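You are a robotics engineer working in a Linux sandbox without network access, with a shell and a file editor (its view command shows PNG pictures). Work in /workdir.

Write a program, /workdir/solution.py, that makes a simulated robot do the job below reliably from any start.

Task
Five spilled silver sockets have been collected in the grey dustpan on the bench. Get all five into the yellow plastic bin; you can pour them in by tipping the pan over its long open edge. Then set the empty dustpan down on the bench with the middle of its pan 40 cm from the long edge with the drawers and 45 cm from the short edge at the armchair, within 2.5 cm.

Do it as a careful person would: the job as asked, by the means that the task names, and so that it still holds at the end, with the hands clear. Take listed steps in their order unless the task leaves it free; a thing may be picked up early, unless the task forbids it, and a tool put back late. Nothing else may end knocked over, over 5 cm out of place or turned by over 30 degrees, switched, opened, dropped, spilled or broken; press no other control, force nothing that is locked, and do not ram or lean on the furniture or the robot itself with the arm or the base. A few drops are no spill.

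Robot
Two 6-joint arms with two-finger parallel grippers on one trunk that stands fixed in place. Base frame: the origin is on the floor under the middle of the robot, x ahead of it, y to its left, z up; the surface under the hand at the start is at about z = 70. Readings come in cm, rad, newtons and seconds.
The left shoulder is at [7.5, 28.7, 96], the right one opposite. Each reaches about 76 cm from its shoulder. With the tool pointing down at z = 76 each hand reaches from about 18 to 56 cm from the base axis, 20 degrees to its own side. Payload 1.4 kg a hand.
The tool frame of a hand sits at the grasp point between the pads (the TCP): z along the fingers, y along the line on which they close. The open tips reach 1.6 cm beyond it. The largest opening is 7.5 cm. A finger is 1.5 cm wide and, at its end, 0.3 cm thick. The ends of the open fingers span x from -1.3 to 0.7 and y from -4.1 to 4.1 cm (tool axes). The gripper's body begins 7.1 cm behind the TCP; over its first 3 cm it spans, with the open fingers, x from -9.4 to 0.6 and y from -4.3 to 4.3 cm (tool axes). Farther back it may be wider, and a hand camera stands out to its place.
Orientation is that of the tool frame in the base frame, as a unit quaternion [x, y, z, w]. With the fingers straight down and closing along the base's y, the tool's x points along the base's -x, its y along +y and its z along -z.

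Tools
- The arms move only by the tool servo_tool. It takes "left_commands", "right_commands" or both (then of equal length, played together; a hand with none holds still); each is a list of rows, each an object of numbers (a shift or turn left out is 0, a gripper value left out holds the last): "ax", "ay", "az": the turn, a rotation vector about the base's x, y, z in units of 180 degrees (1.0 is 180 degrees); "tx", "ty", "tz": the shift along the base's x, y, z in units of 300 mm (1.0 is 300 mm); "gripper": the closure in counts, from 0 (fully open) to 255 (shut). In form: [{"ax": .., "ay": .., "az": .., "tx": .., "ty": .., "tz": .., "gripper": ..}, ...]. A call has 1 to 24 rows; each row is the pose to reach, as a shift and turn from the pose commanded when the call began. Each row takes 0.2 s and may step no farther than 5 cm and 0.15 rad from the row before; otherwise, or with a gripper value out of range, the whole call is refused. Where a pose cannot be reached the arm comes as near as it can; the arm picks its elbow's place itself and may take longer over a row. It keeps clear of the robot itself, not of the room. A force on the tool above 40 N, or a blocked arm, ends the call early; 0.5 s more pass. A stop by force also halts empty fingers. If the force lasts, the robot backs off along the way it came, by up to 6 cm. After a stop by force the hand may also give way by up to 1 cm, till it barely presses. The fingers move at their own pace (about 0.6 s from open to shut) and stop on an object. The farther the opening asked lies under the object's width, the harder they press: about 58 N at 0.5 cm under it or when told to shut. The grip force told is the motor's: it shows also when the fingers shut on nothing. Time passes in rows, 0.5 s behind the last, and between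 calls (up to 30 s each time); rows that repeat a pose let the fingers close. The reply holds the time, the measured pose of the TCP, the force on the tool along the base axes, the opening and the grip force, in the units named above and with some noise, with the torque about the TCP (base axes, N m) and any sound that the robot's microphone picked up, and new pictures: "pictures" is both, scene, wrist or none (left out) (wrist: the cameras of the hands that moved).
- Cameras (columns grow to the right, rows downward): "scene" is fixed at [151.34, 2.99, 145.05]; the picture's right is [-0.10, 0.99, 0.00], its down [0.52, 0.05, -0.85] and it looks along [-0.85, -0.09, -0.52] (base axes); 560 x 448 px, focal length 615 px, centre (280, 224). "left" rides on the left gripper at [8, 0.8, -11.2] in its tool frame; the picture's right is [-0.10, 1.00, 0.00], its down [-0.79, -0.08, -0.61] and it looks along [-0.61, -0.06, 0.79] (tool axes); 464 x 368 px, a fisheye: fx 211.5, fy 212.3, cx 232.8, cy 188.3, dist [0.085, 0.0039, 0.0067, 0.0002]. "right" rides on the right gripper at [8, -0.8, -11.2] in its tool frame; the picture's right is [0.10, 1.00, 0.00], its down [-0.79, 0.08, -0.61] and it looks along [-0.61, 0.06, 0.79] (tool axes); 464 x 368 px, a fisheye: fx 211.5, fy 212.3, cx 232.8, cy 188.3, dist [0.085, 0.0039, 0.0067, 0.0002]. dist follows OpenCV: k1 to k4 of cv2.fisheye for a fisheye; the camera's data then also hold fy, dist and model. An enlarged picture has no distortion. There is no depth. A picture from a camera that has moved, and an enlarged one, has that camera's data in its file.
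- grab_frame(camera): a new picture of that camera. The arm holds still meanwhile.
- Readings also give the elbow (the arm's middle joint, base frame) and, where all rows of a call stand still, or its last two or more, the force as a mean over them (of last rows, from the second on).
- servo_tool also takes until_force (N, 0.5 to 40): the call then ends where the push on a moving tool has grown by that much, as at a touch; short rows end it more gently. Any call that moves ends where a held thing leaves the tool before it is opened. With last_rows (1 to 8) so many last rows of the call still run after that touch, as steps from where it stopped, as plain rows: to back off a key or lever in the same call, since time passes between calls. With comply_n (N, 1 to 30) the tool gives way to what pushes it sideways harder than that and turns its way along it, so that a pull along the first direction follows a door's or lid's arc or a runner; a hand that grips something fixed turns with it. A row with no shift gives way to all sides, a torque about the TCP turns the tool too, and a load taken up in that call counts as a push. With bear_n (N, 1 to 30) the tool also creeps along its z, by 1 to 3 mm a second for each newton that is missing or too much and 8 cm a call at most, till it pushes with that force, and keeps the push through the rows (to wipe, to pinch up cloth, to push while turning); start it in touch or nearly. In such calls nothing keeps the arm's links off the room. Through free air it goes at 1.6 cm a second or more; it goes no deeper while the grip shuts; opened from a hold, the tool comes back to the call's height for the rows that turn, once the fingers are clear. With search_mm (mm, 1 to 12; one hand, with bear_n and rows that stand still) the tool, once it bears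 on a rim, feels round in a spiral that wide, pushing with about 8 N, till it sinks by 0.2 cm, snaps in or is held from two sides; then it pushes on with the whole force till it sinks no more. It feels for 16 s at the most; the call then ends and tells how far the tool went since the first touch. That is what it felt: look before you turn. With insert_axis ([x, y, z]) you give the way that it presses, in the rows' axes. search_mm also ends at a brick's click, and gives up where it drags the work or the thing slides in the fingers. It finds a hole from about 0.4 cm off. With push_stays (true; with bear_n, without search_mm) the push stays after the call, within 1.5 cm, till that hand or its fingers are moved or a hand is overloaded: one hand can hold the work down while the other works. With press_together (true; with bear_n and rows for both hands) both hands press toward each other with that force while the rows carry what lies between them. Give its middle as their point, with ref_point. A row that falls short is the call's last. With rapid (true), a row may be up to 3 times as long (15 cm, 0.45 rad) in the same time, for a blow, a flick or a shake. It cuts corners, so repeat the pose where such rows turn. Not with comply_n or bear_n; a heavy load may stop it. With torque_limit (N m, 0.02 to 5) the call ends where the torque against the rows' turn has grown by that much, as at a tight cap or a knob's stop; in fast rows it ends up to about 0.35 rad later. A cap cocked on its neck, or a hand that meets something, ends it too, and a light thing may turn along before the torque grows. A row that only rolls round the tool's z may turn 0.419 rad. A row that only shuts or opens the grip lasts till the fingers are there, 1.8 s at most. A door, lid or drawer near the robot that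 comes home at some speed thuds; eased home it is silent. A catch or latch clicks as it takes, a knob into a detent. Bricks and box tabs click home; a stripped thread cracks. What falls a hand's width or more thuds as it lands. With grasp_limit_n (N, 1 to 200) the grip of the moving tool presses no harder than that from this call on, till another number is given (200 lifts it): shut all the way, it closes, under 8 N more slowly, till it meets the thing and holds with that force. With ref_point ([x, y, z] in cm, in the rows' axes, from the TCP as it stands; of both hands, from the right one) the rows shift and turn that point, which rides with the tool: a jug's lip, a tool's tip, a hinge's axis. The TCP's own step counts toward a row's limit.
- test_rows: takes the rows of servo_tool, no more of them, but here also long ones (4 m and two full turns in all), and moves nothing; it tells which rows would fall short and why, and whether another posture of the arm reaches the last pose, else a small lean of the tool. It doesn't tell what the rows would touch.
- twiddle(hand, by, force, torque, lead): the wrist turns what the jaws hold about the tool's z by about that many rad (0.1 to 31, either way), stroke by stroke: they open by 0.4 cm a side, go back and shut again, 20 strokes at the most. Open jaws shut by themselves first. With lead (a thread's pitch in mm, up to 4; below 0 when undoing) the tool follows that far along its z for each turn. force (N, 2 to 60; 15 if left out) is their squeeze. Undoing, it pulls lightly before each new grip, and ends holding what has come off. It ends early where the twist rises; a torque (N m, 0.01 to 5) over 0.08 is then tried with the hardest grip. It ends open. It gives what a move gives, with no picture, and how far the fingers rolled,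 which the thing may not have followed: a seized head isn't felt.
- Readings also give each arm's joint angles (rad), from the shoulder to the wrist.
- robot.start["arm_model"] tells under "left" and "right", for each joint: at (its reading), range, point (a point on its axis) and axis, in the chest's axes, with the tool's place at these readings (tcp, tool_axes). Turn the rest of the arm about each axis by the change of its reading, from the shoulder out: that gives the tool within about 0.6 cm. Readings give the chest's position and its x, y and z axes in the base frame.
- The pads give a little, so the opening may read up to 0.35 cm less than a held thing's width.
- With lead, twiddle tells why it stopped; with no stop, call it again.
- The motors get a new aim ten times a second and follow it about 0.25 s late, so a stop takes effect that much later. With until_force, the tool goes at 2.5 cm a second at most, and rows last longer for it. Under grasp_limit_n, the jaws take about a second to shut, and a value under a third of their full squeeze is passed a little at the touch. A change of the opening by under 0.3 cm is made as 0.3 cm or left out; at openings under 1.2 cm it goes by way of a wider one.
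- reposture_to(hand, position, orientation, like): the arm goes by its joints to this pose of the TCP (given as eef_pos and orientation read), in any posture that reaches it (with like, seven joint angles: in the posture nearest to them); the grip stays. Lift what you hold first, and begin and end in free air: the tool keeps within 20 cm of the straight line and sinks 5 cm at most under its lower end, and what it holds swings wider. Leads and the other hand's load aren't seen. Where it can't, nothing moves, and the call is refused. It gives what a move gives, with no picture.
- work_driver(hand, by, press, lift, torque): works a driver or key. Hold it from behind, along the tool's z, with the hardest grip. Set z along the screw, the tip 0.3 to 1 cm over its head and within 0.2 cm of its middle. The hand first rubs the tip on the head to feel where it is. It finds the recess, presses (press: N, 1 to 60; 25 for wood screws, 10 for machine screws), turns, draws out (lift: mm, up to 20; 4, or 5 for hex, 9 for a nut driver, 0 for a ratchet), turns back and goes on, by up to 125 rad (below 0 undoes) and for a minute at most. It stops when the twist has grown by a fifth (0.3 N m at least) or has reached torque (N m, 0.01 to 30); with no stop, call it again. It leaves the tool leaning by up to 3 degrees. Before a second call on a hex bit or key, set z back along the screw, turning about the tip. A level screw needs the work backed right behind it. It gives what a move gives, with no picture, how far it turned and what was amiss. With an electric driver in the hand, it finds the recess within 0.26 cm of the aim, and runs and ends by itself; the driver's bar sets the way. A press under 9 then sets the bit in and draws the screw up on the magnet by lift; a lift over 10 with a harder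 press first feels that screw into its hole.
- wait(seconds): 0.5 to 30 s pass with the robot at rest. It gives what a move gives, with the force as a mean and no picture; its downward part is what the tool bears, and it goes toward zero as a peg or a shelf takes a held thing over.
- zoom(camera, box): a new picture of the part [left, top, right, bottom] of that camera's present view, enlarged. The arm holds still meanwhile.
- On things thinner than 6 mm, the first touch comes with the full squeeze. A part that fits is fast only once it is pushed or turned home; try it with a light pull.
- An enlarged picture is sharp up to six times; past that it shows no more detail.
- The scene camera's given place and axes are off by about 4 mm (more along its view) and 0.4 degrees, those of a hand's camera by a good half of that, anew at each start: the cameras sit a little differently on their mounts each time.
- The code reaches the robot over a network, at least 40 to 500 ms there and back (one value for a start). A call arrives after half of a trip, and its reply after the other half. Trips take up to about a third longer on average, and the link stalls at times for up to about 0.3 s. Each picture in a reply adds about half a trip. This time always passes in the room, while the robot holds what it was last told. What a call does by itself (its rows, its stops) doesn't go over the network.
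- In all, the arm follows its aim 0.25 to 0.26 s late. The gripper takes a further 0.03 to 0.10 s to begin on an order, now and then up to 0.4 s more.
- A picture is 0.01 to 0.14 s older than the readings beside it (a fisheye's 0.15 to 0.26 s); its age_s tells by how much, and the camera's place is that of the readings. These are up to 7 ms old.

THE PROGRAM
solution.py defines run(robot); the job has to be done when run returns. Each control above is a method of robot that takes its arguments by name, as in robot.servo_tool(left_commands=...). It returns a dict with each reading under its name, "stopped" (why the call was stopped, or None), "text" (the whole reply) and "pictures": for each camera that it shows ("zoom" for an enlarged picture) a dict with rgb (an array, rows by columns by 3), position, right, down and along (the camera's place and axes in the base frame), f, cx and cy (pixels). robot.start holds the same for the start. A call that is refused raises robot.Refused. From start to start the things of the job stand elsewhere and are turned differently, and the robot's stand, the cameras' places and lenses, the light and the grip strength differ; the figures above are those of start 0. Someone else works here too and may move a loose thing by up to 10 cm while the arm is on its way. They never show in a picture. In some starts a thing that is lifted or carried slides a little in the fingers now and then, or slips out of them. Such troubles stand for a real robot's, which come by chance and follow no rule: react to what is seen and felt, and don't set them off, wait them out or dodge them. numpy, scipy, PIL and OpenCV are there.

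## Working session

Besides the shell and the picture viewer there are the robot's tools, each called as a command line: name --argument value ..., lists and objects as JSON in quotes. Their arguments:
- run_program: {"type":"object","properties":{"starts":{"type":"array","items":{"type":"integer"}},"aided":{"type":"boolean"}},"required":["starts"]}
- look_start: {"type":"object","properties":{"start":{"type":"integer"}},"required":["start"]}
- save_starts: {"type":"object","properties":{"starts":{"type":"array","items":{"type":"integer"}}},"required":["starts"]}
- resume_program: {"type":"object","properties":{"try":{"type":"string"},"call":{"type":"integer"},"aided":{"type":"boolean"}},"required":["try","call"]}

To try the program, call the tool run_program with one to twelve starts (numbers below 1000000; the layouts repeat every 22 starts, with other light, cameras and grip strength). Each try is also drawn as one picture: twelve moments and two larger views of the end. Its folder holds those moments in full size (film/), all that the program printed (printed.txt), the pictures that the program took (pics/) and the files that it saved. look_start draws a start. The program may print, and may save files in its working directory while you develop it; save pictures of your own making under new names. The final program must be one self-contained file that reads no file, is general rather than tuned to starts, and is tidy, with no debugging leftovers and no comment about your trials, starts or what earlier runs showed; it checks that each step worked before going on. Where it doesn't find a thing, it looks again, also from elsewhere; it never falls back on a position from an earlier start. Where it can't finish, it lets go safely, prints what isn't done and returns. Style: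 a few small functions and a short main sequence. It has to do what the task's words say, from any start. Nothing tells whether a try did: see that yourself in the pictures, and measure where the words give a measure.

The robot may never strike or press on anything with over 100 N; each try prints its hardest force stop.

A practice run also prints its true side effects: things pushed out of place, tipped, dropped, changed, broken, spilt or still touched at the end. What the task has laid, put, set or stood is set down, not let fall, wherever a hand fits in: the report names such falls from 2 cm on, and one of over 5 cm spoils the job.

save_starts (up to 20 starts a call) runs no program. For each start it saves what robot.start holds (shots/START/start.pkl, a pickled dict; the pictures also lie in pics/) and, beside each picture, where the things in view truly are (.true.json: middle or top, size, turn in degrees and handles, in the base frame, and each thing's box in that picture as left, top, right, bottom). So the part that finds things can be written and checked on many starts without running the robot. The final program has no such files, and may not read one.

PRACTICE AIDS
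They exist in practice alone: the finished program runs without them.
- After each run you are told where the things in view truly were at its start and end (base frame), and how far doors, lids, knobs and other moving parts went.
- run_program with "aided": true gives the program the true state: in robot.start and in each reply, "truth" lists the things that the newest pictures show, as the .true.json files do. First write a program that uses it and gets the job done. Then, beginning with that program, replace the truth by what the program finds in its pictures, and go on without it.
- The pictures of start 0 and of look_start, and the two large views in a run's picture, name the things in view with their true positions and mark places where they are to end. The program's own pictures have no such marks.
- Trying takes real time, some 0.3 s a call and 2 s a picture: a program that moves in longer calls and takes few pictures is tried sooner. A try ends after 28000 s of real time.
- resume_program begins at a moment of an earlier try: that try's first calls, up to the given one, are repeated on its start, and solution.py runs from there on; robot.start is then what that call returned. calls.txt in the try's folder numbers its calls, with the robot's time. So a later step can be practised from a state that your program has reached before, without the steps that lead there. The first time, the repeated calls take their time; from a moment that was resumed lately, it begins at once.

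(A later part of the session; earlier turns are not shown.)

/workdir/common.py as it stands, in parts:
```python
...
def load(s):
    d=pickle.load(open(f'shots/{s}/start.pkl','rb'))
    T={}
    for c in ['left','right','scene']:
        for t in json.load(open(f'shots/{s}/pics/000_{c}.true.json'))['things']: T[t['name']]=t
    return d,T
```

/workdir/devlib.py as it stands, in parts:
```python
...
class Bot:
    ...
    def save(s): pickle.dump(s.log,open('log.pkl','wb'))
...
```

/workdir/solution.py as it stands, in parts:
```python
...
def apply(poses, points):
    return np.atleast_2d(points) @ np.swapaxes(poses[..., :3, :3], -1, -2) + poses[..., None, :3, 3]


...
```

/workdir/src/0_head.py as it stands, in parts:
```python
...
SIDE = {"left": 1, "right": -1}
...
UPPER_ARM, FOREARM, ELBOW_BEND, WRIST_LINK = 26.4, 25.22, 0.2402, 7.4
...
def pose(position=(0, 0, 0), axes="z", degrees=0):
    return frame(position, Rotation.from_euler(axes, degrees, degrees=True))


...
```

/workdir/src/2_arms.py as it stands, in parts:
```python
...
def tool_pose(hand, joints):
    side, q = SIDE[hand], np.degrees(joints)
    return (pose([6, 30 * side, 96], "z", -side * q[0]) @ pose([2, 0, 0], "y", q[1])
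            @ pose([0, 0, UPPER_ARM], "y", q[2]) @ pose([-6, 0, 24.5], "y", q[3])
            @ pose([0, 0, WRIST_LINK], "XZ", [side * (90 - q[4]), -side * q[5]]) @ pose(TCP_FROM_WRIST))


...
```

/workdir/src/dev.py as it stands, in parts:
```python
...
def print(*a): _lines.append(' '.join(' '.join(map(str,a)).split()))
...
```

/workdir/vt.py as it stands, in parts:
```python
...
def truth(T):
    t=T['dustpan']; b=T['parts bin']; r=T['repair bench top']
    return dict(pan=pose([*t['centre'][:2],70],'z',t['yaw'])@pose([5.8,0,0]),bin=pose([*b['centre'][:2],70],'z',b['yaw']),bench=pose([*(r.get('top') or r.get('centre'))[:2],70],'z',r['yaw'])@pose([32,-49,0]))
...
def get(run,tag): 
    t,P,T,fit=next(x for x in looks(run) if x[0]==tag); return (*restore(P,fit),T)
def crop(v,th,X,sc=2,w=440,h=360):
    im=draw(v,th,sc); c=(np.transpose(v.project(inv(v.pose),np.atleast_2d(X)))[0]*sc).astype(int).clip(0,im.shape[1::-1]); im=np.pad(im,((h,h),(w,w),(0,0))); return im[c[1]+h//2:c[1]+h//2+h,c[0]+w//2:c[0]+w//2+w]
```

View /workdir/pics/m0.png

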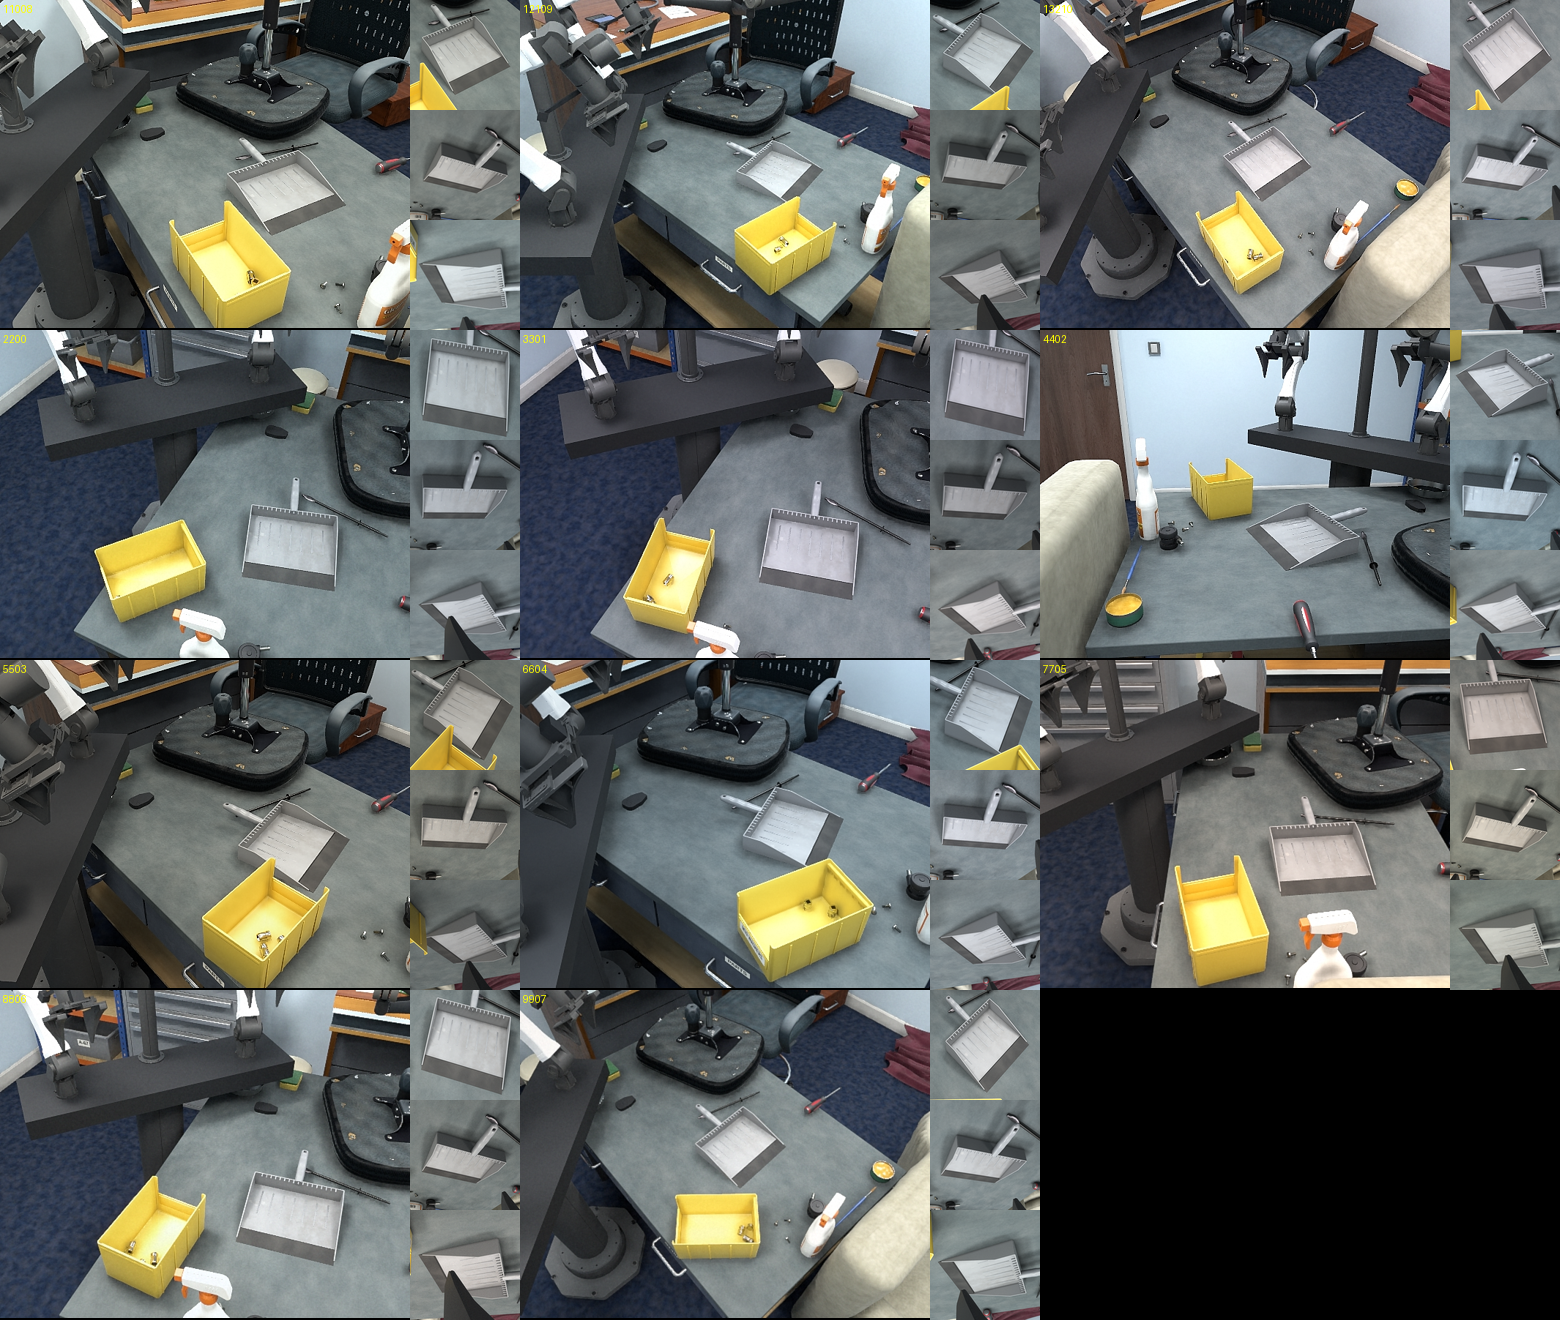

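run_program --starts '[14311,15412,16513,17614,18715,19816,20917,22018,23119,24220,25321]'

```text
start 14311: the program ran to its end; ended at 140 s after 108 calls; force stops 0; side effects: none; picture: runs/027_start14311/film.png
truly, at the start (base frame, cm): 19 mm socket middle [46.7, 7.1, 71.8], turned -45.0 degrees; parts bin middle [60.6, -13.4, 76.2], turned -40.0 degrees; 17 mm socket middle [52.3, 7.1, 71.8], turned -45.0 degrees; 13 mm socket middle [46.7, 12.7, 71.7], turned -45.0 degrees; 10 mm socket middle [46.7, 1.4, 71.8], turned -45.0 degrees; 8 mm socket middle [41.0, 7.1, 71.7], turned -45.0 degrees; dustpan middle [44.0, 9.7, 73.2], turned -45.0 degrees; repair bench top top [86.3, 11.3, 70.0], turned -45.0 degrees; lever paddle middle [25.6, 32.6, 70.7], turned -45.0 degrees; steel parts dish middle [10.6, 31.8, 72.1], turned -45.0 degrees; worn castor middle [61.2, 36.6, 122.9], turned -45.0 degrees; tool drawer middle [25.0, 26.9, 59.1], slid to 0.0 (shut 0.0, open 33.0); worn castor wheel middle [61.4, 36.4, 124.5], turned to -0.0 degrees (shut 0.0, open 360.0)
truly, at the end (base frame, cm): parts bin middle [60.7, -13.5, 76.2], turned -40.0 degrees; 13 mm socket middle [67.4, -14.7, 71.2], turned -46.0 degrees; 10 mm socket middle [59.8, -19.5, 71.3], turned -1.0 degrees; dustpan middle [66.4, 17.0, 73.2], turned -32.0 degrees; repair bench top top [86.3, 11.3, 70.0], turned -45.0 degrees; castor middle [32.0, 51.8, 122.9], turned -45.0 degrees; third castor wheel middle [32.2, 51.6, 124.5], turned to -0.0 degrees (shut 0.0, open 360.0); lever paddle middle [25.6, 32.6, 70.7], turned -45.0 degrees; steel parts dish middle [10.6, 31.8, 72.1], turned -45.0 degrees; worn castor middle [61.2, 36.6, 122.9], turned -45.0 degrees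; sponge middle [14.1, 49.5, 71.6]; worn castor wheel middle [61.4, 36.4, 124.5], turned to -0.0 degrees (shut 0.0, open 360.0)
truly, parts that move: tool drawer slides from 0 (shut) to 330 (open) mm: 0 at the start, 0 to 0 on the way, 0 at the end; worn castor wheel turns from 0 (shut) to 360 (open) degrees: -0 at the start, -0 to -0 on the way, -0 at the end; third castor wheel turns from 0 (shut) to 360 (open) degrees: -0 at the start, -0 to -0 on the way, -0 at the end; parts drawer slides from 0 (shut) to 330 (open) mm: 0 at the start, 0 to 0 on the way, 0 at the end; gas lift socket turns from 0 (shut) to 12 (open) degrees: -0 at the start, -0 to -0 on the way, -0 at the end
The dustpan is emptied over the bin.
The dustpan is at the asked place.

start 15412: the program ran to its end; ended at 184 s after 105 calls; force stops 0; side effects: none; picture: runs/027_start15412/film.png
truly, at the start (base frame, cm): 19 mm socket middle [39.6, 7.1, 71.8], turned -45.0 degrees; parts bin middle [57.9, -24.1, 76.2], turned 49.0 degrees; 17 mm socket middle [45.2, 7.1, 71.8], turned -45.0 degrees; 13 mm socket middle [39.6, 12.7, 71.7], turned -45.0 degrees; 10 mm socket middle [39.6, 1.4, 71.8], turned -45.0 degrees; 8 mm socket middle [33.9, 7.1, 71.7], turned -45.0 degrees; dustpan middle [36.9, 9.7, 73.2], turned -45.0 degrees; repair bench top top [79.2, 11.3, 70.0], turned -45.0 degrees; lever paddle middle [18.5, 32.6, 70.7], turned -45.0 degrees; tool drawer middle [17.9, 26.9, 59.1], slid to 0.0 (shut 0.0, open 33.0)
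truly, at the end (base frame, cm): parts bin middle [58.0, -24.2, 76.2], turned 49.0 degrees; 13 mm socket middle [65.1, -30.4, 71.3], turned -135.0 degrees; 10 mm socket middle [66.3, -25.5, 71.2], turned -80.0 degrees; dustpan middle [58.4, 18.3, 73.2], turned -35.0 degrees; repair bench top top [79.2, 11.3, 70.0], turned -45.0 degrees; worn castor middle [54.1, 36.6, 122.9], turned -45.0 degrees; worn castor wheel middle [54.3, 36.4, 124.5], turned to -0.0 degrees (shut 0.0, open 360.0); lever paddle middle [18.5, 32.6, 70.7], turned -45.0 degrees
truly, parts that move: tool drawer slides from 0 (shut) to 330 (open) mm: 0 at the start, 0 to 0 on the way, 0 at the end; worn castor wheel turns from 0 (shut) to 360 (open) degrees: -0 at the start, -0 to -0 on the way, -0 at the end; parts drawer slides from 0 (shut) to 330 (open) mm: 0 at the start, 0 to 0 on the way, 0 at the end; third castor wheel turns from 0 (shut) to 360 (open) degrees: -0 at the start, -0 to -0 on the way, -0 at the end
The dustpan is emptied over the bin.
The dustpan is at the asked place.

start 16513: the program ran to its end; ended at 151 s after 108 calls; force stops 0; side effects: none; picture: runs/027_start16513/film.png
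truly, at the start (base frame, cm): 19 mm socket middle [46.7, 0.0, 71.8], turned -45.0 degrees; parts bin middle [66.1, -30.0, 76.2], turned 128.0 degrees; 17 mm socket middle [52.3, 0.0, 71.8], turned -45.0 degrees; 13 mm socket middle [46.7, 5.7, 71.7], turned -45.0 degrees; 10 mm socket middle [46.7, -5.6, 71.8], turned -45.0 degrees; 8 mm socket middle [41.0, 0.0, 71.7], turned -45.0 degrees; dustpan middle [44.0, 2.7, 73.2], turned -45.0 degrees; repair bench top top [86.3, 4.3, 70.0], turned -45.0 degrees; lever paddle middle [25.6, 25.6, 70.7], turned -45.0 degrees; steel parts dish middle [10.6, 24.8, 72.1], turned -45.0 degrees; worn castor middle [61.2, 29.6, 122.9], turned -45.0 degrees; worn castor wheel middle [61.4, 29.3, 124.5], turned to -0.0 degrees (shut 0.0, open 360.0); tool drawer middle [25.0, 19.9, 59.1], slid to 0.0 (shut 0.0, open 33.0); sponge middle [14.1, 42.4, 71.6]
truly, at the end (base frame, cm): parts bin middle [66.2, -30.1, 76.2], turned 128.0 degrees; 13 mm socket middle [67.2, -23.6, 71.2], turned 164.0 degrees; 10 mm socket middle [70.7, -32.4, 71.2], turned -139.0 degrees; 8 mm socket middle [69.6, -29.5, 71.8], turned -65.0 degrees; dustpan middle [66.6, 10.5, 73.2], turned -40.0 degrees; repair bench top top [86.3, 4.3, 70.0], turned -45.0 degrees; castor middle [32.0, 44.8, 122.9], turned -45.0 degrees; third castor wheel middle [32.2, 44.5, 124.5], turned to -0.0 degrees (shut 0.0, open 360.0); lever paddle middle [25.6, 25.6, 70.7], turned -45.0 degrees; steel parts dish middle [10.6, 24.8, 72.1], turned -45.0 degrees; worn castor middle [61.2, 29.6, 122.9], turned -45.0 degrees; sponge middle [14.1, 42.4, 71.6]; worn castor wheel middle [61.4, 29.3, 124.5], turned to -0.0 degrees (shut 0.0, open 360.0)
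truly, parts that move: worn castor wheel turns from 0 (shut) to 360 (open) degrees: -0 at the start, -0 to -0 on the way, -0 at the end; tool drawer slides from 0 (shut) to 330 (open) mm: 0 at the start, 0 to 0 on the way, 0 at the end; third castor wheel turns from 0 (shut) to 360 (open) degrees: -0 at the start, -0 to -0 on the way, -0 at the end; parts drawer slides from 0 (shut) to 330 (open) mm: 0 at the start, 0 to 0 on the way, 0 at the end; spray bottle trigger turns from 0 (shut) to 20 (open) degrees: -0 at the start, -0 to -0 on the way, -0 at the end; gas lift socket turns from 0 (shut) to 12 (open) degrees: -0 at the start, -0 to -0 on the way, -0 at the end
The dustpan is emptied over the bin.
The dustpan is at the asked place.

start 17614: the program ran to its end; ended at 190 s after 108 calls; force stops 0; side effects: none; picture: runs/027_start17614/film.png
truly, at the start (base frame, cm): 19 mm socket middle [46.7, 7.1, 71.8], turned -45.0 degrees; parts bin middle [59.7, -17.2, 76.2], turned -62.0 degrees; 17 mm socket middle [52.3, 7.1, 71.8], turned -45.0 degrees; 13 mm socket middle [46.7, 12.8, 71.7], turned -45.0 degrees; 10 mm socket middle [46.7, 1.4, 71.8], turned -45.0 degrees; 8 mm socket middle [41.0, 7.1, 71.7], turned -45.0 degrees; dustpan middle [44.0, 9.8, 73.2], turned -45.0 degrees; repair bench top top [86.3, 11.3, 70.0], turned -45.0 degrees; lever paddle middle [25.5, 32.6, 70.7], turned -45.0 degrees; steel parts dish middle [10.6, 31.8, 72.1], turned -45.0 degrees; worn castor middle [61.2, 36.6, 122.9], turned -45.0 degrees; tool drawer middle [25.0, 27.0, 59.1], slid to 0.0 (shut 0.0, open 33.0); worn castor wheel middle [61.4, 36.4, 124.5], turned to -0.0 degrees (shut 0.0, open 360.0)
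truly, at the end (base frame, cm): parts bin middle [59.8, -17.3, 76.2], turned -62.0 degrees; 13 mm socket middle [64.1, -19.7, 71.2], turned 80.0 degrees; 10 mm socket middle [62.2, -22.0, 71.3], turned -130.0 degrees; 8 mm socket middle [55.5, -23.2, 71.2], turned 96.0 degrees; dustpan middle [67.5, 18.5, 73.2], turned -51.0 degrees; repair bench top top [86.3, 11.3, 70.0], turned -45.0 degrees; castor middle [31.9, 51.8, 122.9], turned -45.0 degrees; third castor wheel middle [32.2, 51.6, 124.5], turned to -0.0 degrees (shut 0.0, open 360.0); lever paddle middle [25.5, 32.6, 70.7], turned -45.0 degrees; steel parts dish middle [10.6, 31.8, 72.1], turned -45.0 degrees; worn castor middle [61.2, 36.6, 122.9], turned -45.0 degrees; worn castor wheel middle [61.4, 36.4, 124.5], turned to -0.0 degrees (shut 0.0, open 360.0)
truly, parts that move: tool drawer slides from 0 (shut) to 330 (open) mm: 0 at the start, 0 to 0 on the way, 0 at the end; worn castor wheel turns from 0 (shut) to 360 (open) degrees: -0 at the start, -0 to -0 on the way, -0 at the end; third castor wheel turns from 0 (shut) to 360 (open) degrees: -0 at the start, -0 to -0 on the way, -0 at the end; parts drawer slides from 0 (shut) to 330 (open) mm: 0 at the start, 0 to 0 on the way, 0 at the end; gas lift socket turns from 0 (shut) to 12 (open) degrees: -0 at the start, -0 to -0 on the way, -0 at the end; tilt tension knob turns from 0 (shut) to 2160 (open) degrees: 720 at the start, 720 to 720 on the way, 720 at the end; gas lift column slides from 0 (shut) to 100 (open) mm: 69.2 at the start, 69.2 to 69.2 on the way, 69.2 at the end
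The dustpan is emptied over the bin.
The dustpan is at the asked place.

start 18715: the program ran to its end; ended at 147 s after 108 calls; force stops 0; side effects: none; picture: runs/027_start18715/film.png
truly, at the start (base frame, cm): 19 mm socket middle [43.1, 3.6, 71.8], turned -45.0 degrees; parts bin middle [59.5, -22.3, 76.2], turned -63.0 degrees; 17 mm socket middle [48.8, 3.6, 71.8], turned -45.0 degrees; 13 mm socket middle [43.1, 9.2, 71.7], turned -45.0 degrees; 10 mm socket middle [43.1, -2.1, 71.8], turned -45.0 degrees; 8 mm socket middle [37.5, 3.6, 71.7], turned -45.0 degrees; dustpan middle [40.5, 6.2, 73.2], turned -45.0 degrees; repair bench top top [82.7, 7.8, 70.0], turned -45.0 degrees; lever paddle middle [22.0, 29.1, 70.7], turned -45.0 degrees; steel parts dish middle [7.1, 28.3, 72.1], turned -45.0 degrees; worn castor middle [57.6, 33.1, 122.9], turned -45.0 degrees; worn castor wheel middle [57.9, 32.9, 124.5], turned to -0.0 degrees (shut 0.0, open 360.0); tool drawer middle [21.4, 23.4, 59.1], slid to 0.0 (shut 0.0, open 33.0)
truly, at the end (base frame, cm): 19 mm socket middle [59.8, -25.8, 71.8], turned 70.0 degrees; parts bin middle [59.6, -22.4, 76.2], turned -63.0 degrees; 17 mm socket middle [66.5, -17.3, 71.4], turned 87.0 degrees; 13 mm socket middle [66.6, -24.7, 71.2], turned 170.0 degrees; 10 mm socket middle [59.2, -29.3, 71.8], turned 174.0 degrees; 8 mm socket middle [63.5, -25.5, 71.2], turned -52.0 degrees; dustpan middle [62.6, 12.9, 73.2], turned -26.0 degrees; repair bench top top [82.7, 7.8, 70.0], turned -45.0 degrees; third castor wheel middle [28.7, 48.0, 124.5], turned to -0.0 degrees (shut 0.0, open 360.0); worn castor middle [57.6, 33.1, 122.9], turned -45.0 degrees; lever paddle middle [22.0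, 29.1, 70.7], turned -45.0 degrees; worn castor wheel middle [57.9, 32.9, 124.5], turned to -0.0 degrees (shut 0.0, open 360.0); steel parts dish middle [7.1, 28.3, 72.1], turned -45.0 degrees
truly, parts that move: worn castor wheel turns from 0 (shut) to 360 (open) degrees: -0 at the start, -0 to -0 on the way, -0 at the end; tool drawer slides from 0 (shut) to 330 (open) mm: 0 at the start, 0 to 0 on the way, 0 at the end; third castor wheel turns from 0 (shut) to 360 (open) degrees: -0 at the start, -0 to -0 on the way, -0 at the end; parts drawer slides from 0 (shut) to 330 (open) mm: 0 at the start, 0 to 0 on the way, 0 at the end; spray bottle trigger turns from 0 (shut) to 20 (open) degrees: -0 at the start, -0 to -0 on the way, -0 at the end; raised staple slides from 0 (shut) to 4 (open) mm: 0 at the start, 0 to 0 on the way, 0 at the end
The dustpan is emptied over the bin.
The dustpan is at the asked place.

start 19816: the program ran to its end; ended at 173 s after 125 calls; force stops 0; side effects: none; picture: runs/027_start19816/film.png
truly, at the start (base frame, cm): 19 mm socket middle [39.6, 7.1, 71.8], turned -45.0 degrees; parts bin middle [58.4, -19.2, 76.2], turned 29.0 degrees; 17 mm socket middle [45.2, 7.1, 71.8], turned -45.0 degrees; 13 mm socket middle [39.6, 12.7, 71.7], turned -45.0 degrees; 10 mm socket middle [39.6, 1.4, 71.8], turned -45.0 degrees; 8 mm socket middle [33.9, 7.1, 71.7], turned -45.0 degrees; dustpan middle [36.9, 9.7, 73.2], turned -45.0 degrees; repair bench top top [79.2, 11.3, 70.0], turned -45.0 degrees; lever paddle middle [18.5, 32.6, 70.7], turned -45.0 degrees; worn castor middle [54.1, 36.6, 122.9], turned -45.0 degrees; worn castor wheel middle [54.3, 36.4, 124.5], turned to -0.0 degrees (shut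 0.0, open 360.0); steel parts dish middle [3.5, 31.8, 72.1], turned -45.0 degrees; height lever rod middle [59.3, 34.3, 70.8], turned -58.0 degrees
truly, at the end (base frame, cm): parts bin middle [58.4, -19.3, 76.2], turned 29.0 degrees; 8 mm socket middle [62.8, -28.4, 71.3], turned 121.0 degrees; dustpan middle [59.1, 17.0, 73.2], turned -31.0 degrees; repair bench top top [79.2, 11.3, 70.0], turned -45.0 degrees; worn castor middle [54.1, 36.6, 122.9], turned -45.0 degrees; worn castor wheel middle [54.3, 36.4, 124.5], turned to -0.0 degrees (shut 0.0, open 360.0); lever paddle middle [18.5, 32.6, 70.7], turned -45.0 degrees; steel parts dish middle [3.5, 31.8, 72.1], turned -45.0 degrees
truly, parts that move: worn castor wheel turns from 0 (shut) to 360 (open) degrees: -0 at the start, -0 to -0 on the way, -0 at the end; tool drawer slides from 0 (shut) to 330 (open) mm: 0 at the start, 0 to 0 on the way, 0 at the end; parts drawer slides from 0 (shut) to 330 (open) mm: 0 at the start, 0 to 0 on the way, 0 at the end; third castor wheel turns from 0 (shut) to 360 (open) degrees: -0 at the start, -0 to -0 on the way, -0 at the end; spray bottle trigger turns from 0 (shut) to 20 (open) degrees: -0 at the start, -0 to -0 on the way, -0 at the end; raised staple slides from 0 (shut) to 4 (open) mm: 0 at the start, 0 to 0 on the way, 0 at the end; spare castor wheel turns from 0 (shut) to 360 (open) degrees: -0 at the start, -0 to -0 on the way, -0 at the end
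Trouble: the dustpan or the bin is no longer seen where it was
The dustpan is emptied over the bin.
The dustpan is at the asked place.

start 20917: the program ran to its end; ended at 156 s after 125 calls; force stops 0; side effects: none; picture: runs/027_start20917/film.png
truly, at the start (base frame, cm): 19 mm socket middle [46.7, 7.1, 71.8], turned -45.0 degrees; parts bin middle [62.5, -18.8, 76.2], turned 125.0 degrees; 17 mm socket middle [52.3, 7.1, 71.8], turned -45.0 degrees; 13 mm socket middle [46.7, 12.8, 71.7], turned -45.0 degrees; 10 mm socket middle [46.7, 1.4, 71.8], turned -45.0 degrees; 8 mm socket middle [41.0, 7.1, 71.7], turned -45.0 degrees; dustpan middle [44.0, 9.8, 73.2], turned -45.0 degrees; repair bench top top [86.3, 11.3, 70.0], turned -45.0 degrees; lever paddle middle [25.5, 32.6, 70.7], turned -45.0 degrees; steel parts dish middle [10.6, 31.8, 72.1], turned -45.0 degrees; castor middle [31.9, 51.8, 122.9], turned -45.0 degrees; third castor wheel middle [32.2, 51.6, 124.5], turned to -0.0 degrees (shut 0.0, open 360.0); tool drawer middle [25.0, 27.0, 59.1], slid to 0.0 (shut 0.0, open 33.0); worn castor middle [61.2, 36.6, 122.9], turned -45.0 degrees; worn castor wheel middle [61.4, 36.4, 124.5], turned to -0.0 degrees (shut 0.0, open 360.0)
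truly, at the end (base frame, cm): 19 mm socket middle [65.6, -11.6, 71.5], turned 115.0 degrees; parts bin middle [62.7, -19.0, 76.2], turned 124.0 degrees; 17 mm socket middle [59.3, -14.9, 71.4], turned 24.0 degrees; 13 mm socket middle [68.7, -21.8, 71.2], turned -47.0 degrees; 10 mm socket middle [72.1, -15.6, 71.2], turned 53.0 degrees; 8 mm socket middle [65.4, -17.1, 71.2], turned 156.0 degrees; dustpan middle [67.1, 18.5, 73.2], turned -46.0 degrees; repair bench top top [86.3, 11.3, 70.0], turned -45.0 degrees; castor middle [31.9, 51.8, 122.9], turned -45.0 degrees; third castor wheel middle [32.2, 51.6, 124.5], turned to -0.0 degrees (shut 0.0, open 360.0); lever paddle middle [25.5, 32.6, 70.7], turned -45.0 degrees; steel parts dish middle [10.6, 31.8, 72.1], turned -45.0 degrees; worn castor middle [61.2, 36.6, 122.9], turned -45.0 degrees; worn castor wheel middle [61.4, 36.4, 124.5], turned to -0.0 degrees (shut 0.0, open 360.0)
truly, parts that move: third castor wheel turns from 0 (shut) to 360 (open) degrees: -0 at the start, -0 to -0 on the way, -0 at the end; tool drawer slides from 0 (shut) to 330 (open) mm: 0 at the start, 0 to 0 on the way, 0 at the end; worn castor wheel turns from 0 (shut) to 360 (open) degrees: -0 at the start, -0 to -0 on the way, -0 at the end; parts drawer slides from 0 (shut) to 330 (open) mm: 0 at the start, 0 to 0 on the way, 0 at the end; spray bottle trigger turns from 0 (shut) to 20 (open) degrees: -0 at the start, -0 to -0 on the way, -0 at the end; gas lift socket turns from 0 (shut) to 12 (open) degrees: -0 at the start, -0 to -0 on the way, -0 at the end
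Trouble: the dustpan or the bin is no longer seen where it was
The dustpan is emptied over the bin.
The dustpan is at the asked place.

start 22018: the program ran to its end; ended at 157 s after 108 calls; force stops 0; side effects: none; picture: runs/027_start22018/film.png
truly, at the start (base frame, cm): 19 mm socket middle [43.1, 3.5, 71.8], turned -45.0 degrees; parts bin middle [59.7, -25.5, 76.2], turned 50.0 degrees; 17 mm socket middle [48.8, 3.5, 71.8], turned -45.0 degrees; 13 mm socket middle [43.1, 9.2, 71.7], turned -45.0 degrees; 10 mm socket middle [43.1, -2.1, 71.8], turned -45.0 degrees; 8 mm socket middle [37.5, 3.5, 71.7], turned -45.0 degrees; dustpan middle [40.5, 6.2, 73.2], turned -45.0 degrees; repair bench top top [82.7, 7.8, 70.0], turned -45.0 degrees; lever paddle middle [22.0, 29.1, 70.7], turned -45.0 degrees; steel parts dish middle [7.1, 28.3, 72.1], turned -45.0 degrees; tool drawer middle [21.4, 23.4, 59.1], slid to 0.0 (shut 0.0, open 33.0)
truly, at the end (base frame, cm): parts bin middle [59.9, -25.5, 76.2], turned 51.0 degrees; 13 mm socket middle [68.3, -26.1, 71.3], turned 12.0 degrees; 8 mm socket middle [54.7, -28.7, 71.2], turned -145.0 degrees; dustpan middle [63.0, 14.3, 73.2], turned -36.0 degrees; repair bench top top [82.7, 7.8, 70.0], turned -45.0 degrees; castor middle [28.4, 48.3, 122.9], turned -45.0 degrees; third castor wheel middle [28.7, 48.0, 124.5], turned to -0.0 degrees (shut 0.0, open 360.0); worn castor middle [57.6, 33.1, 122.9], turned -45.0 degrees; lever paddle middle [22.0, 29.1, 70.7], turned -45.0 degrees; worn castor wheel middle [57.9, 32.8, 124.5], turned to -0.0 degrees (shut 0.0, open 360.0); steel parts dish middle [7.1, 28.3, 72.1], turned -45.0 degrees; sponge middle [10.6, 46.0,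 71.6]
truly, parts that move: tool drawer slides from 0 (shut) to 330 (open) mm: 0 at the start, 0 to 0 on the way, 0 at the end; worn castor wheel turns from 0 (shut) to 360 (open) degrees: -0 at the start, -0 to -0 on the way, -0 at the end; third castor wheel turns from 0 (shut) to 360 (open) degrees: -0 at the start, -0 to -0 on the way, -0 at the end; parts drawer slides from 0 (shut) to 330 (open) mm: 0 at the start, 0 to 0 on the way, 0 at the end; spray bottle trigger turns from 0 (shut) to 20 (open) degrees: -0 at the start, -0 to -0 on the way, -0 at the end; gas lift socket turns from 0 (shut) to 12 (open) degrees: -0 at the start, -0 to -0 on the way, -0 at the end
The dustpan is emptied over the bin.
The dustpan is at the asked place.

start 23119: the program ran to its end; ended at 129 s after 73 calls; force stops 0; side effects: none; picture: runs/027_start23119/film.png
truly, at the start (base frame, cm): 19 mm socket middle [48.0, 17.0, 71.8], turned -90.0 degrees; parts bin middle [42.0, -10.6, 76.2], turned 62.0 degrees; 17 mm socket middle [52.0, 13.0, 71.8], turned -90.0 degrees; 13 mm socket middle [52.0, 21.0, 71.7], turned -90.0 degrees; 10 mm socket middle [44.0, 13.0, 71.8], turned -90.0 degrees; 8 mm socket middle [44.0, 21.0, 71.7], turned -90.0 degrees; dustpan middle [48.0, 20.8, 73.2], turned -90.0 degrees; repair bench top top [79.0, -8.0, 70.0], turned -90.0 degrees; lever paddle middle [51.2, 50.0, 70.7], turned -90.0 degrees
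truly, at the end (base frame, cm): 19 mm socket middle [44.8, -18.7, 71.5], turned -121.0 degrees; parts bin middle [41.9, -10.8, 76.2], turned 62.0 degrees; 17 mm socket middle [40.7, -14.1, 71.4], turned -46.0 degrees; 13 mm socket middle [47.1, -17.2, 71.3], turned 54.0 degrees; 10 mm socket middle [43.4, -15.0, 71.2], turned -94.0 degrees; 8 mm socket middle [37.2, -12.8, 71.3], turned 180.0 degrees; dustpan middle [69.8, 11.2, 73.2], turned -90.0 degrees; repair bench top top [79.0, -8.0, 70.0], turned -90.0 degrees; spray bottle trigger middle [59.4, -36.6, 92.5], turned to -0.0 degrees (shut 0.0, open 20.0)
truly, parts that move: spray bottle trigger turns from 0 (shut) to 20 (open) degrees: -0 at the start, -0 to -0 on the way, -0 at the end; tool drawer slides from 0 (shut) to 330 (open) mm: 0 at the start, 0 to 0 on the way, 0 at the end; parts drawer slides from 0 (shut) to 330 (open) mm: 0 at the start, 0 to 0 on the way, 0 at the end
The dustpan is emptied over the bin.
The dustpan is at the asked place.

start 24220: the program ran to its end; ended at 131 s after 108 calls; force stops 0; side effects: castor was pushed out of place; castor was pushed out of place; castor was pushed out of place; castor was pushed out of place; castor was pushed out of place; picture: runs/027_start24220/film.png
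truly, at the start (base frame, cm): 19 mm socket middle [43.1, 3.6, 71.8], turned -45.0 degrees; parts bin middle [62.4, -20.2, 76.2], turned -153.0 degrees; 17 mm socket middle [48.8, 3.6, 71.8], turned -45.0 degrees; 13 mm socket middle [43.1, 9.2, 71.7], turned -45.0 degrees; 10 mm socket middle [43.1, -2.1, 71.8], turned -45.0 degrees; 8 mm socket middle [37.5, 3.6, 71.7], turned -45.0 degrees; dustpan middle [40.5, 6.2, 73.2], turned -45.0 degrees; repair bench top top [82.7, 7.8, 70.0], turned -45.0 degrees; lever paddle middle [22.0, 29.1, 70.7], turned -45.0 degrees; steel parts dish middle [7.1, 28.3, 72.1], turned -45.0 degrees; tool drawer middle [21.4, 23.4, 59.1], slid to 0.0 (shut 0.0, open 33.0)
truly, at the end (base frame, cm): parts bin middle [62.5, -20.2, 76.2], turned -153.0 degrees; 10 mm socket middle [64.1, -20.3, 71.2], turned -113.0 degrees; dustpan middle [65.0, 16.5, 73.2], turned -66.0 degrees; repair bench top top [82.7, 7.8, 70.0], turned -45.0 degrees; worn castor middle [46.6, 33.3, 122.9], turned -67.0 degrees; worn castor wheel middle [46.7, 32.9, 124.5], turned to -42.9 degrees (shut 0.0, open 360.0); lever paddle middle [22.0, 29.1, 70.7], turned -45.0 degrees; steel parts dish middle [7.1, 28.3, 72.1], turned -45.0 degrees; sponge middle [10.6, 46.0, 71.6]
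truly, parts that move: tool drawer slides from 0 (shut) to 330 (open) mm: 0 at the start, 0 to 0 on the way, 0 at the end; worn castor wheel turns from 0 (shut) to 360 (open) degrees: -0 at the start, -42.9 to -0 on the way, -42.9 at the end; third castor wheel turns from 0 (shut) to 360 (open) degrees: -0 at the start, -0 to -0 on the way, -0 at the end; parts drawer slides from 0 (shut) to 330 (open) mm: 0 at the start, 0 to 0 on the way, 0 at the end; gas lift socket turns from 0 (shut) to 12 (open) degrees: -0 at the start, -0 to -0 on the way, -0 at the end; gas lift column slides from 0 (shut) to 100 (open) mm: 69.2 at the start, 69.2 to 69.3 on the way, 69.3 at the end; tilt tension knob turns from 0 (shut) to 2160 (open) degrees: 720 at the start, 720 to 720 on the way, 720 at the end
The dustpan is emptied over the bin.
The dustpan is at the asked place.

start 25321: the program ran to its end; ended at 158 s after 125 calls; force stops 0; side effects: none; picture: runs/027_start25321/film.png
truly, at the start (base frame, cm): 19 mm socket middle [43.1, 3.6, 71.8], turned -45.0 degrees; parts bin middle [61.7, -21.9, 76.2], turned 124.0 degrees; 17 mm socket middle [48.8, 3.6, 71.8], turned -45.0 degrees; 13 mm socket middle [43.1, 9.2, 71.7], turned -45.0 degrees; 10 mm socket middle [43.1, -2.1, 71.8], turned -45.0 degrees; 8 mm socket middle [37.5, 3.6, 71.7], turned -45.0 degrees; dustpan middle [40.5, 6.2, 73.2], turned -45.0 degrees; repair bench top top [82.7, 7.8, 70.0], turned -45.0 degrees; lever paddle middle [22.0, 29.1, 70.7], turned -45.0 degrees; worn castor middle [57.6, 33.1, 122.9], turned -45.0 degrees; worn castor wheel middle [57.9, 32.9, 124.5], turned to -0.0 degrees (shut 0.0, open 360.0); steel parts dish middle [7.1, 28.3, 72.1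], turned -45.0 degrees; tool drawer middle [21.4, 23.4, 59.1], slid to 0.0 (shut 0.0, open 33.0)
truly, at the end (base frame, cm): parts bin middle [61.8, -22.1, 76.2], turned 123.0 degrees; 17 mm socket middle [68.0, -19.5, 71.4], turned 68.0 degrees; 10 mm socket middle [61.2, -25.7, 71.2], turned 88.0 degrees; 8 mm socket middle [68.7, -24.0, 71.2], turned 114.0 degrees; dustpan middle [62.2, 12.8, 73.2], turned -21.0 degrees; repair bench top top [82.7, 7.8, 70.0], turned -45.0 degrees; third castor wheel middle [28.7, 48.0, 124.5], turned to -0.0 degrees (shut 0.0, open 360.0); worn castor middle [57.6, 33.1, 122.9], turned -45.0 degrees; lever paddle middle [22.0, 29.1, 70.7], turned -45.0 degrees; worn castor wheel middle [57.9, 32.9, 124.5], turned to -0.0 degrees (shut 0.0, open 360.0); steel parts dish middle [7.1, 28.3, 72.1], turned -45.0 degrees
truly, parts that move: worn castor wheel turns from 0 (shut) to 360 (open) degrees: -0 at the start, -0 to -0 on the way, -0 at the end; tool drawer slides from 0 (shut) to 330 (open) mm: 0 at the start, 0 to 0 on the way, 0 at the end; third castor wheel turns from 0 (shut) to 360 (open) degrees: -0 at the start, -0 to -0 on the way, -0 at the end; parts drawer slides from 0 (shut) to 330 (open) mm: 0 at the start, 0 to 0 on the way, 0 at the end; spray bottle trigger turns from 0 (shut) to 20 (open) degrees: -0 at the start, -0 to -0 on the way, -0 at the end; raised staple slides from 0 (shut) to 4 (open) mm: 0 at the start, 0 to 0 on the way, 0 at the end
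Trouble: the dustpan or the bin is no longer seen where it was
The dustpan is emptied over the bin.
The dustpan is at the asked place.
```

View /workdir/runs/027_start24220/film.png

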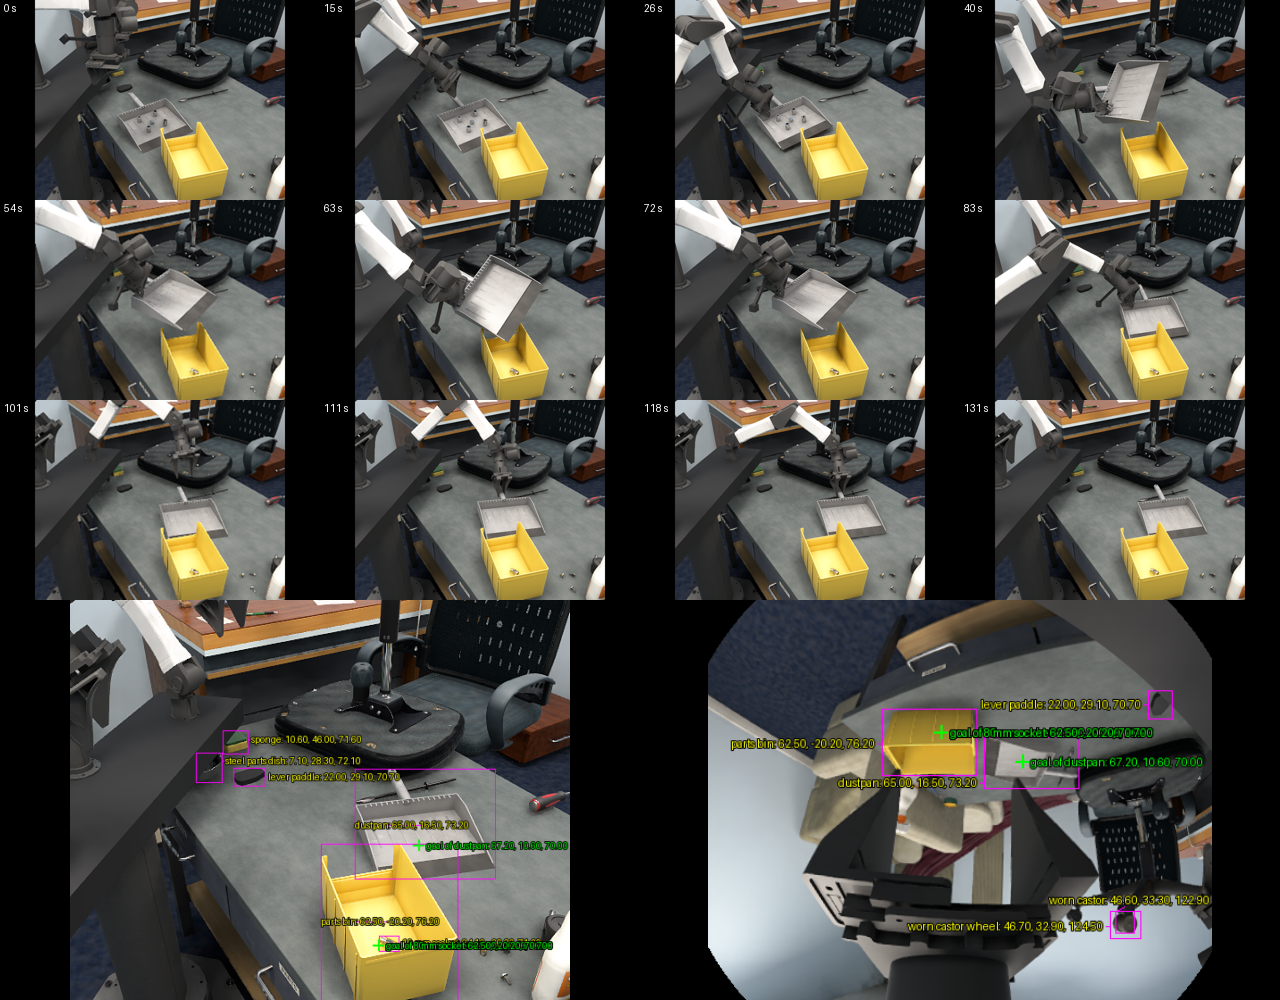

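```bash
cd /workdir && cp solution.py sol_v1.py && grep servo runs/027_start24220/calls.txt | tr '\n' ';'; python3 - <<'E'
import sys; sys.path.insert(0,'/workdir')
exec(open('/workdir/vt.py').read())
seen={}
for s in range(40):
    d,T=load(s); B=inv(truth(T)['bench'])
    for n,t in T.items():
        p=t.get('centre') or t.get('top'); q=apply(B,p)[0]
        if 'socket' in n and 'mm' in n or n in('dustpan','parts bin'): continue
        seen[n,tuple(np.round(q/4))]=(q.round(1),t.get('size'),t.get('foot_top_z'))
for k,v in sorted(seen.items()): print(k[0],*v)
E
```

```text
1 2.0 s servo_tool;2 4.0 s servo_tool;6 12.3 s servo_tool;7 14.5 s servo_tool;11 17.9 s servo_tool;15 21.2 s servo_tool;18 23.5 s servo_tool;19 25.7 s servo_tool;22 28.1 s servo_tool;25 32.6 s servo_tool;28 36.5 s servo_tool;31 40.3 s servo_tool;34 44.6 s servo_tool;37 48.9 s servo_tool;40 54.1 s servo_tool;43 58.8 s servo_tool;46 63.2 s servo_tool;49 67.3 s servo_tool;52 72.4 s servo_tool;55 77.0 s servo_tool;58 80.0 s servo_tool;61 82.6 s servo_tool;64 85.2 s servo_tool;65 86.8 s servo_tool;66 89.5 s servo_tool;67 93.9 s servo_tool;74 98.9 s servo_tool;75 101.1 s servo_tool;79 104.5 s servo_tool;83 107.7 s servo_tool;86 110.0 s servo_tool;87 111.4 s servo_tool;90 113.6 s servo_tool;93 115.7 s servo_tool;96 118.0 s servo_tool;99 120.2 s servo_tool;100 122.6 s servo_tool;101 125.2 s servo_tool;102 129.0 s servo_tool;castor [-99.   39.2  52.9] [4.5, 1.8, 7.1] [119.3, 126.4]
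height lever rod [-62.4  51.1   0.8] [2.0, 2.0, 27.4] [69.2, 72.4]
lever paddle [-90.1  21.1   0.7] [4.6, 1.4, 7.7] [70.0, 71.4]
lever paddle [-90.   21.1   0.7] [4.6, 1.4, 7.7] [70.0, 71.4]
repair bench top [-32.  49.   0.] [58.0, 46.0] None
steel parts dish [-100.    10.     2.1] [15.0, 14.6, 4.2] [70.0, 74.2]
steel parts dish [-100.    10.     2.1] [15.0, 14.6, 4.2] [70.0, 74.2]
third castor wheel [-98.6  39.2  54.5] None None
tool drawer [-86.4  16.8 -10.9] None None
worn castor [-67.6  49.1  52.9] [4.5, 1.8, 7.1] [119.3, 126.4]
worn castor wheel [-67.4  49.1  54.5] None None
```

```bash
cd /workdir && python3 - <<'E'
import glob
from PIL import Image,ImageDraw
P=sorted(glob.glob('/workdir/runs/027_start24220/pics/*_right.png'))[-9:]
out=Image.new('RGB',(500*3,420*3))
for i,p in enumerate(P):
    out.paste(Image.open(p).crop((214,100,464,310)).resize((500,420),Image.LANCZOS),(500*(i%3),420*(i//3))); ImageDraw.Draw(out).text((500*(i%3)+3,420*(i//3)+3),p.split('/')[-1],fill='red')
out.save('/workdir/pics/m0.png')
E
cat > star.py <<'E'
exec(open('/workdir/vt.py').read()); exec(open('/workdir/src/2_arms.py').read()+'\n'+open('/workdir/src/3_plan.py').read())
HUB=np.array([-91.2,65.7]); A0=np.arctan2(49.1-65.7,-67.6+91.2)
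def star(bench,spin=False):
    pts=[]
    for a in A0+np.arange(0,2*np.pi-.01,2*np.pi/(40 if spin else 5)):
        tip=HUB+28.3*np.array([np.cos(a),np.sin(a)])
        pts+=[np.linspace([*HUB,42],[*tip,47.5],15),np.linspace([*tip,47.5],[*tip,54.5],5)]
    return apply(bench,np.vstack(pts))
def links(hand,joints):
    side,q=SIDE[hand],np.degrees(joints)
    a=pose([6,30*side,96],'z',-side*q[0])@pose([2,0,0],'y',q[1]); b=a@pose([0,0,UPPER_ARM],'y',q[2]); c=b@pose([-6,0,24.5],'y',q[3]); d=c@pose([0,0,WRIST_LINK])
    P=[a[:3,3],b[:3,3],apply(b,[-6,0,5])[0],c[:3,3],d[:3,3],tool_pose(hand,joints)[:3,3]]
    return np.vstack([np.linspace(u,v,12) for u,v in zip(P,P[1:])])
def gap(S,hand,joints): return norm(links(hand,joints)[:,None]-S,axis=2).min()
if __name__=='__main__':
  for run in sorted(r for p in sys.argv[1:] for r in glob.glob(f'/workdir/runs/{p}*')):
    L=pickle.load(open(run+'/log.pkl','rb')); T={x['name']:x for x in L[0][1]['truth']}
    for t,r,n,k in L[:8]: T={**{x['name']:x for x in r.get('truth') or []},**T}
    S=star(truth(T)['bench']); q0=np.delete(L[0][1]['left_joint angles'],2); out=[f'start {gap(S,"left",q0):.0f}']
    for t,r,n,k in L:
        if n=='servo_tool' and 'left_commands' in k:
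            q=np.delete(r['left_joint angles'],2); out.append(f'{min(gap(S,"left",x) for x in np.linspace(q0,q,9)[1:]):.0f}'); q0=q
    print(run.split('/')[-1],*out)
E
python3 star.py 016 022 025
```

```text
016_start71 start 26 23 13 14 16 19 21 21 20 19 19 13 14
016_start72 start 27 26
016_start73 start 27 29 19 20 21 24 26 25 23 21 21 22 22 14 16
016_start74 start 26 23 15 15 17 20 22 22 20 20 20 21 21 16 16
016_start76 start 26 23 14 14 16 19 22 21 20 18 18 13 14
016_start78 start 27 26 15 15 18 20 22 21 21 20 20 21 21 15 15
016_start80 start 31 28 28 31 31 31 32 32 30 28 28 29 29 23 23
016_start81 start 26 23
016_start86 start 26 23
016_start87 start 26 23
022_start55 start 31 28 28 29 29 29 29 29 24 22 22 23 24 17 18
022_start58 start 31 28 19 19 22 22 22 22 21 18 18 20 20 9 10
022_start63 start 43 45 45 45 49 51 51 52 52 48 48 50 52 50 50 50 49 30 31 37 39 40 31 31
022_start66 start 27 26 16 16 18 20 21 21 21 23 25 25 25 24 23
022_start69 start 26 23 17 17 19 22 23 23 21 21 21 22 23 16 16
022_start74 start 26 23 15 15 17 20 22 21 20 20 20 22 22 14 15
022_start75 start 28 23 13 13 15 19 21 21 21 22 23 23 23 20 20 14 14 16 20 22 21 21 19 19 20 21 14 14
022_start77 start 31 28 28 29 29 29 29 29 23 20 20 22 22 16 17
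022_start82 start 27 26
022_start95 start 27 29 20 20 22 24 26 25 25 26 28 27 27 25 25 20 20 22 24 26 25 22 20 20 21 22 14 16
025_start49 start 28 23 13 13 16 19 21 20 19 18 18 19 20 12 12
025_start57 start 28 22 16 16 18 22 23 23 22 21 21 22 23 15 15
025_start63 start 43 45 45 45 48 51 51 51 52 52 52 45 44 45 45 49 52 52 52 53 47 47 50 51 49 48 50 51 49 48 30 31 37 39 40 31 31
025_start88 start 27 26
025_start91 start 28 23 15 16 18 21 23 23 21 20 20 21 22 15 15
025_start95 start 27 29 19 19 21 23 25 24 21 20 20 21 21 13 15
```

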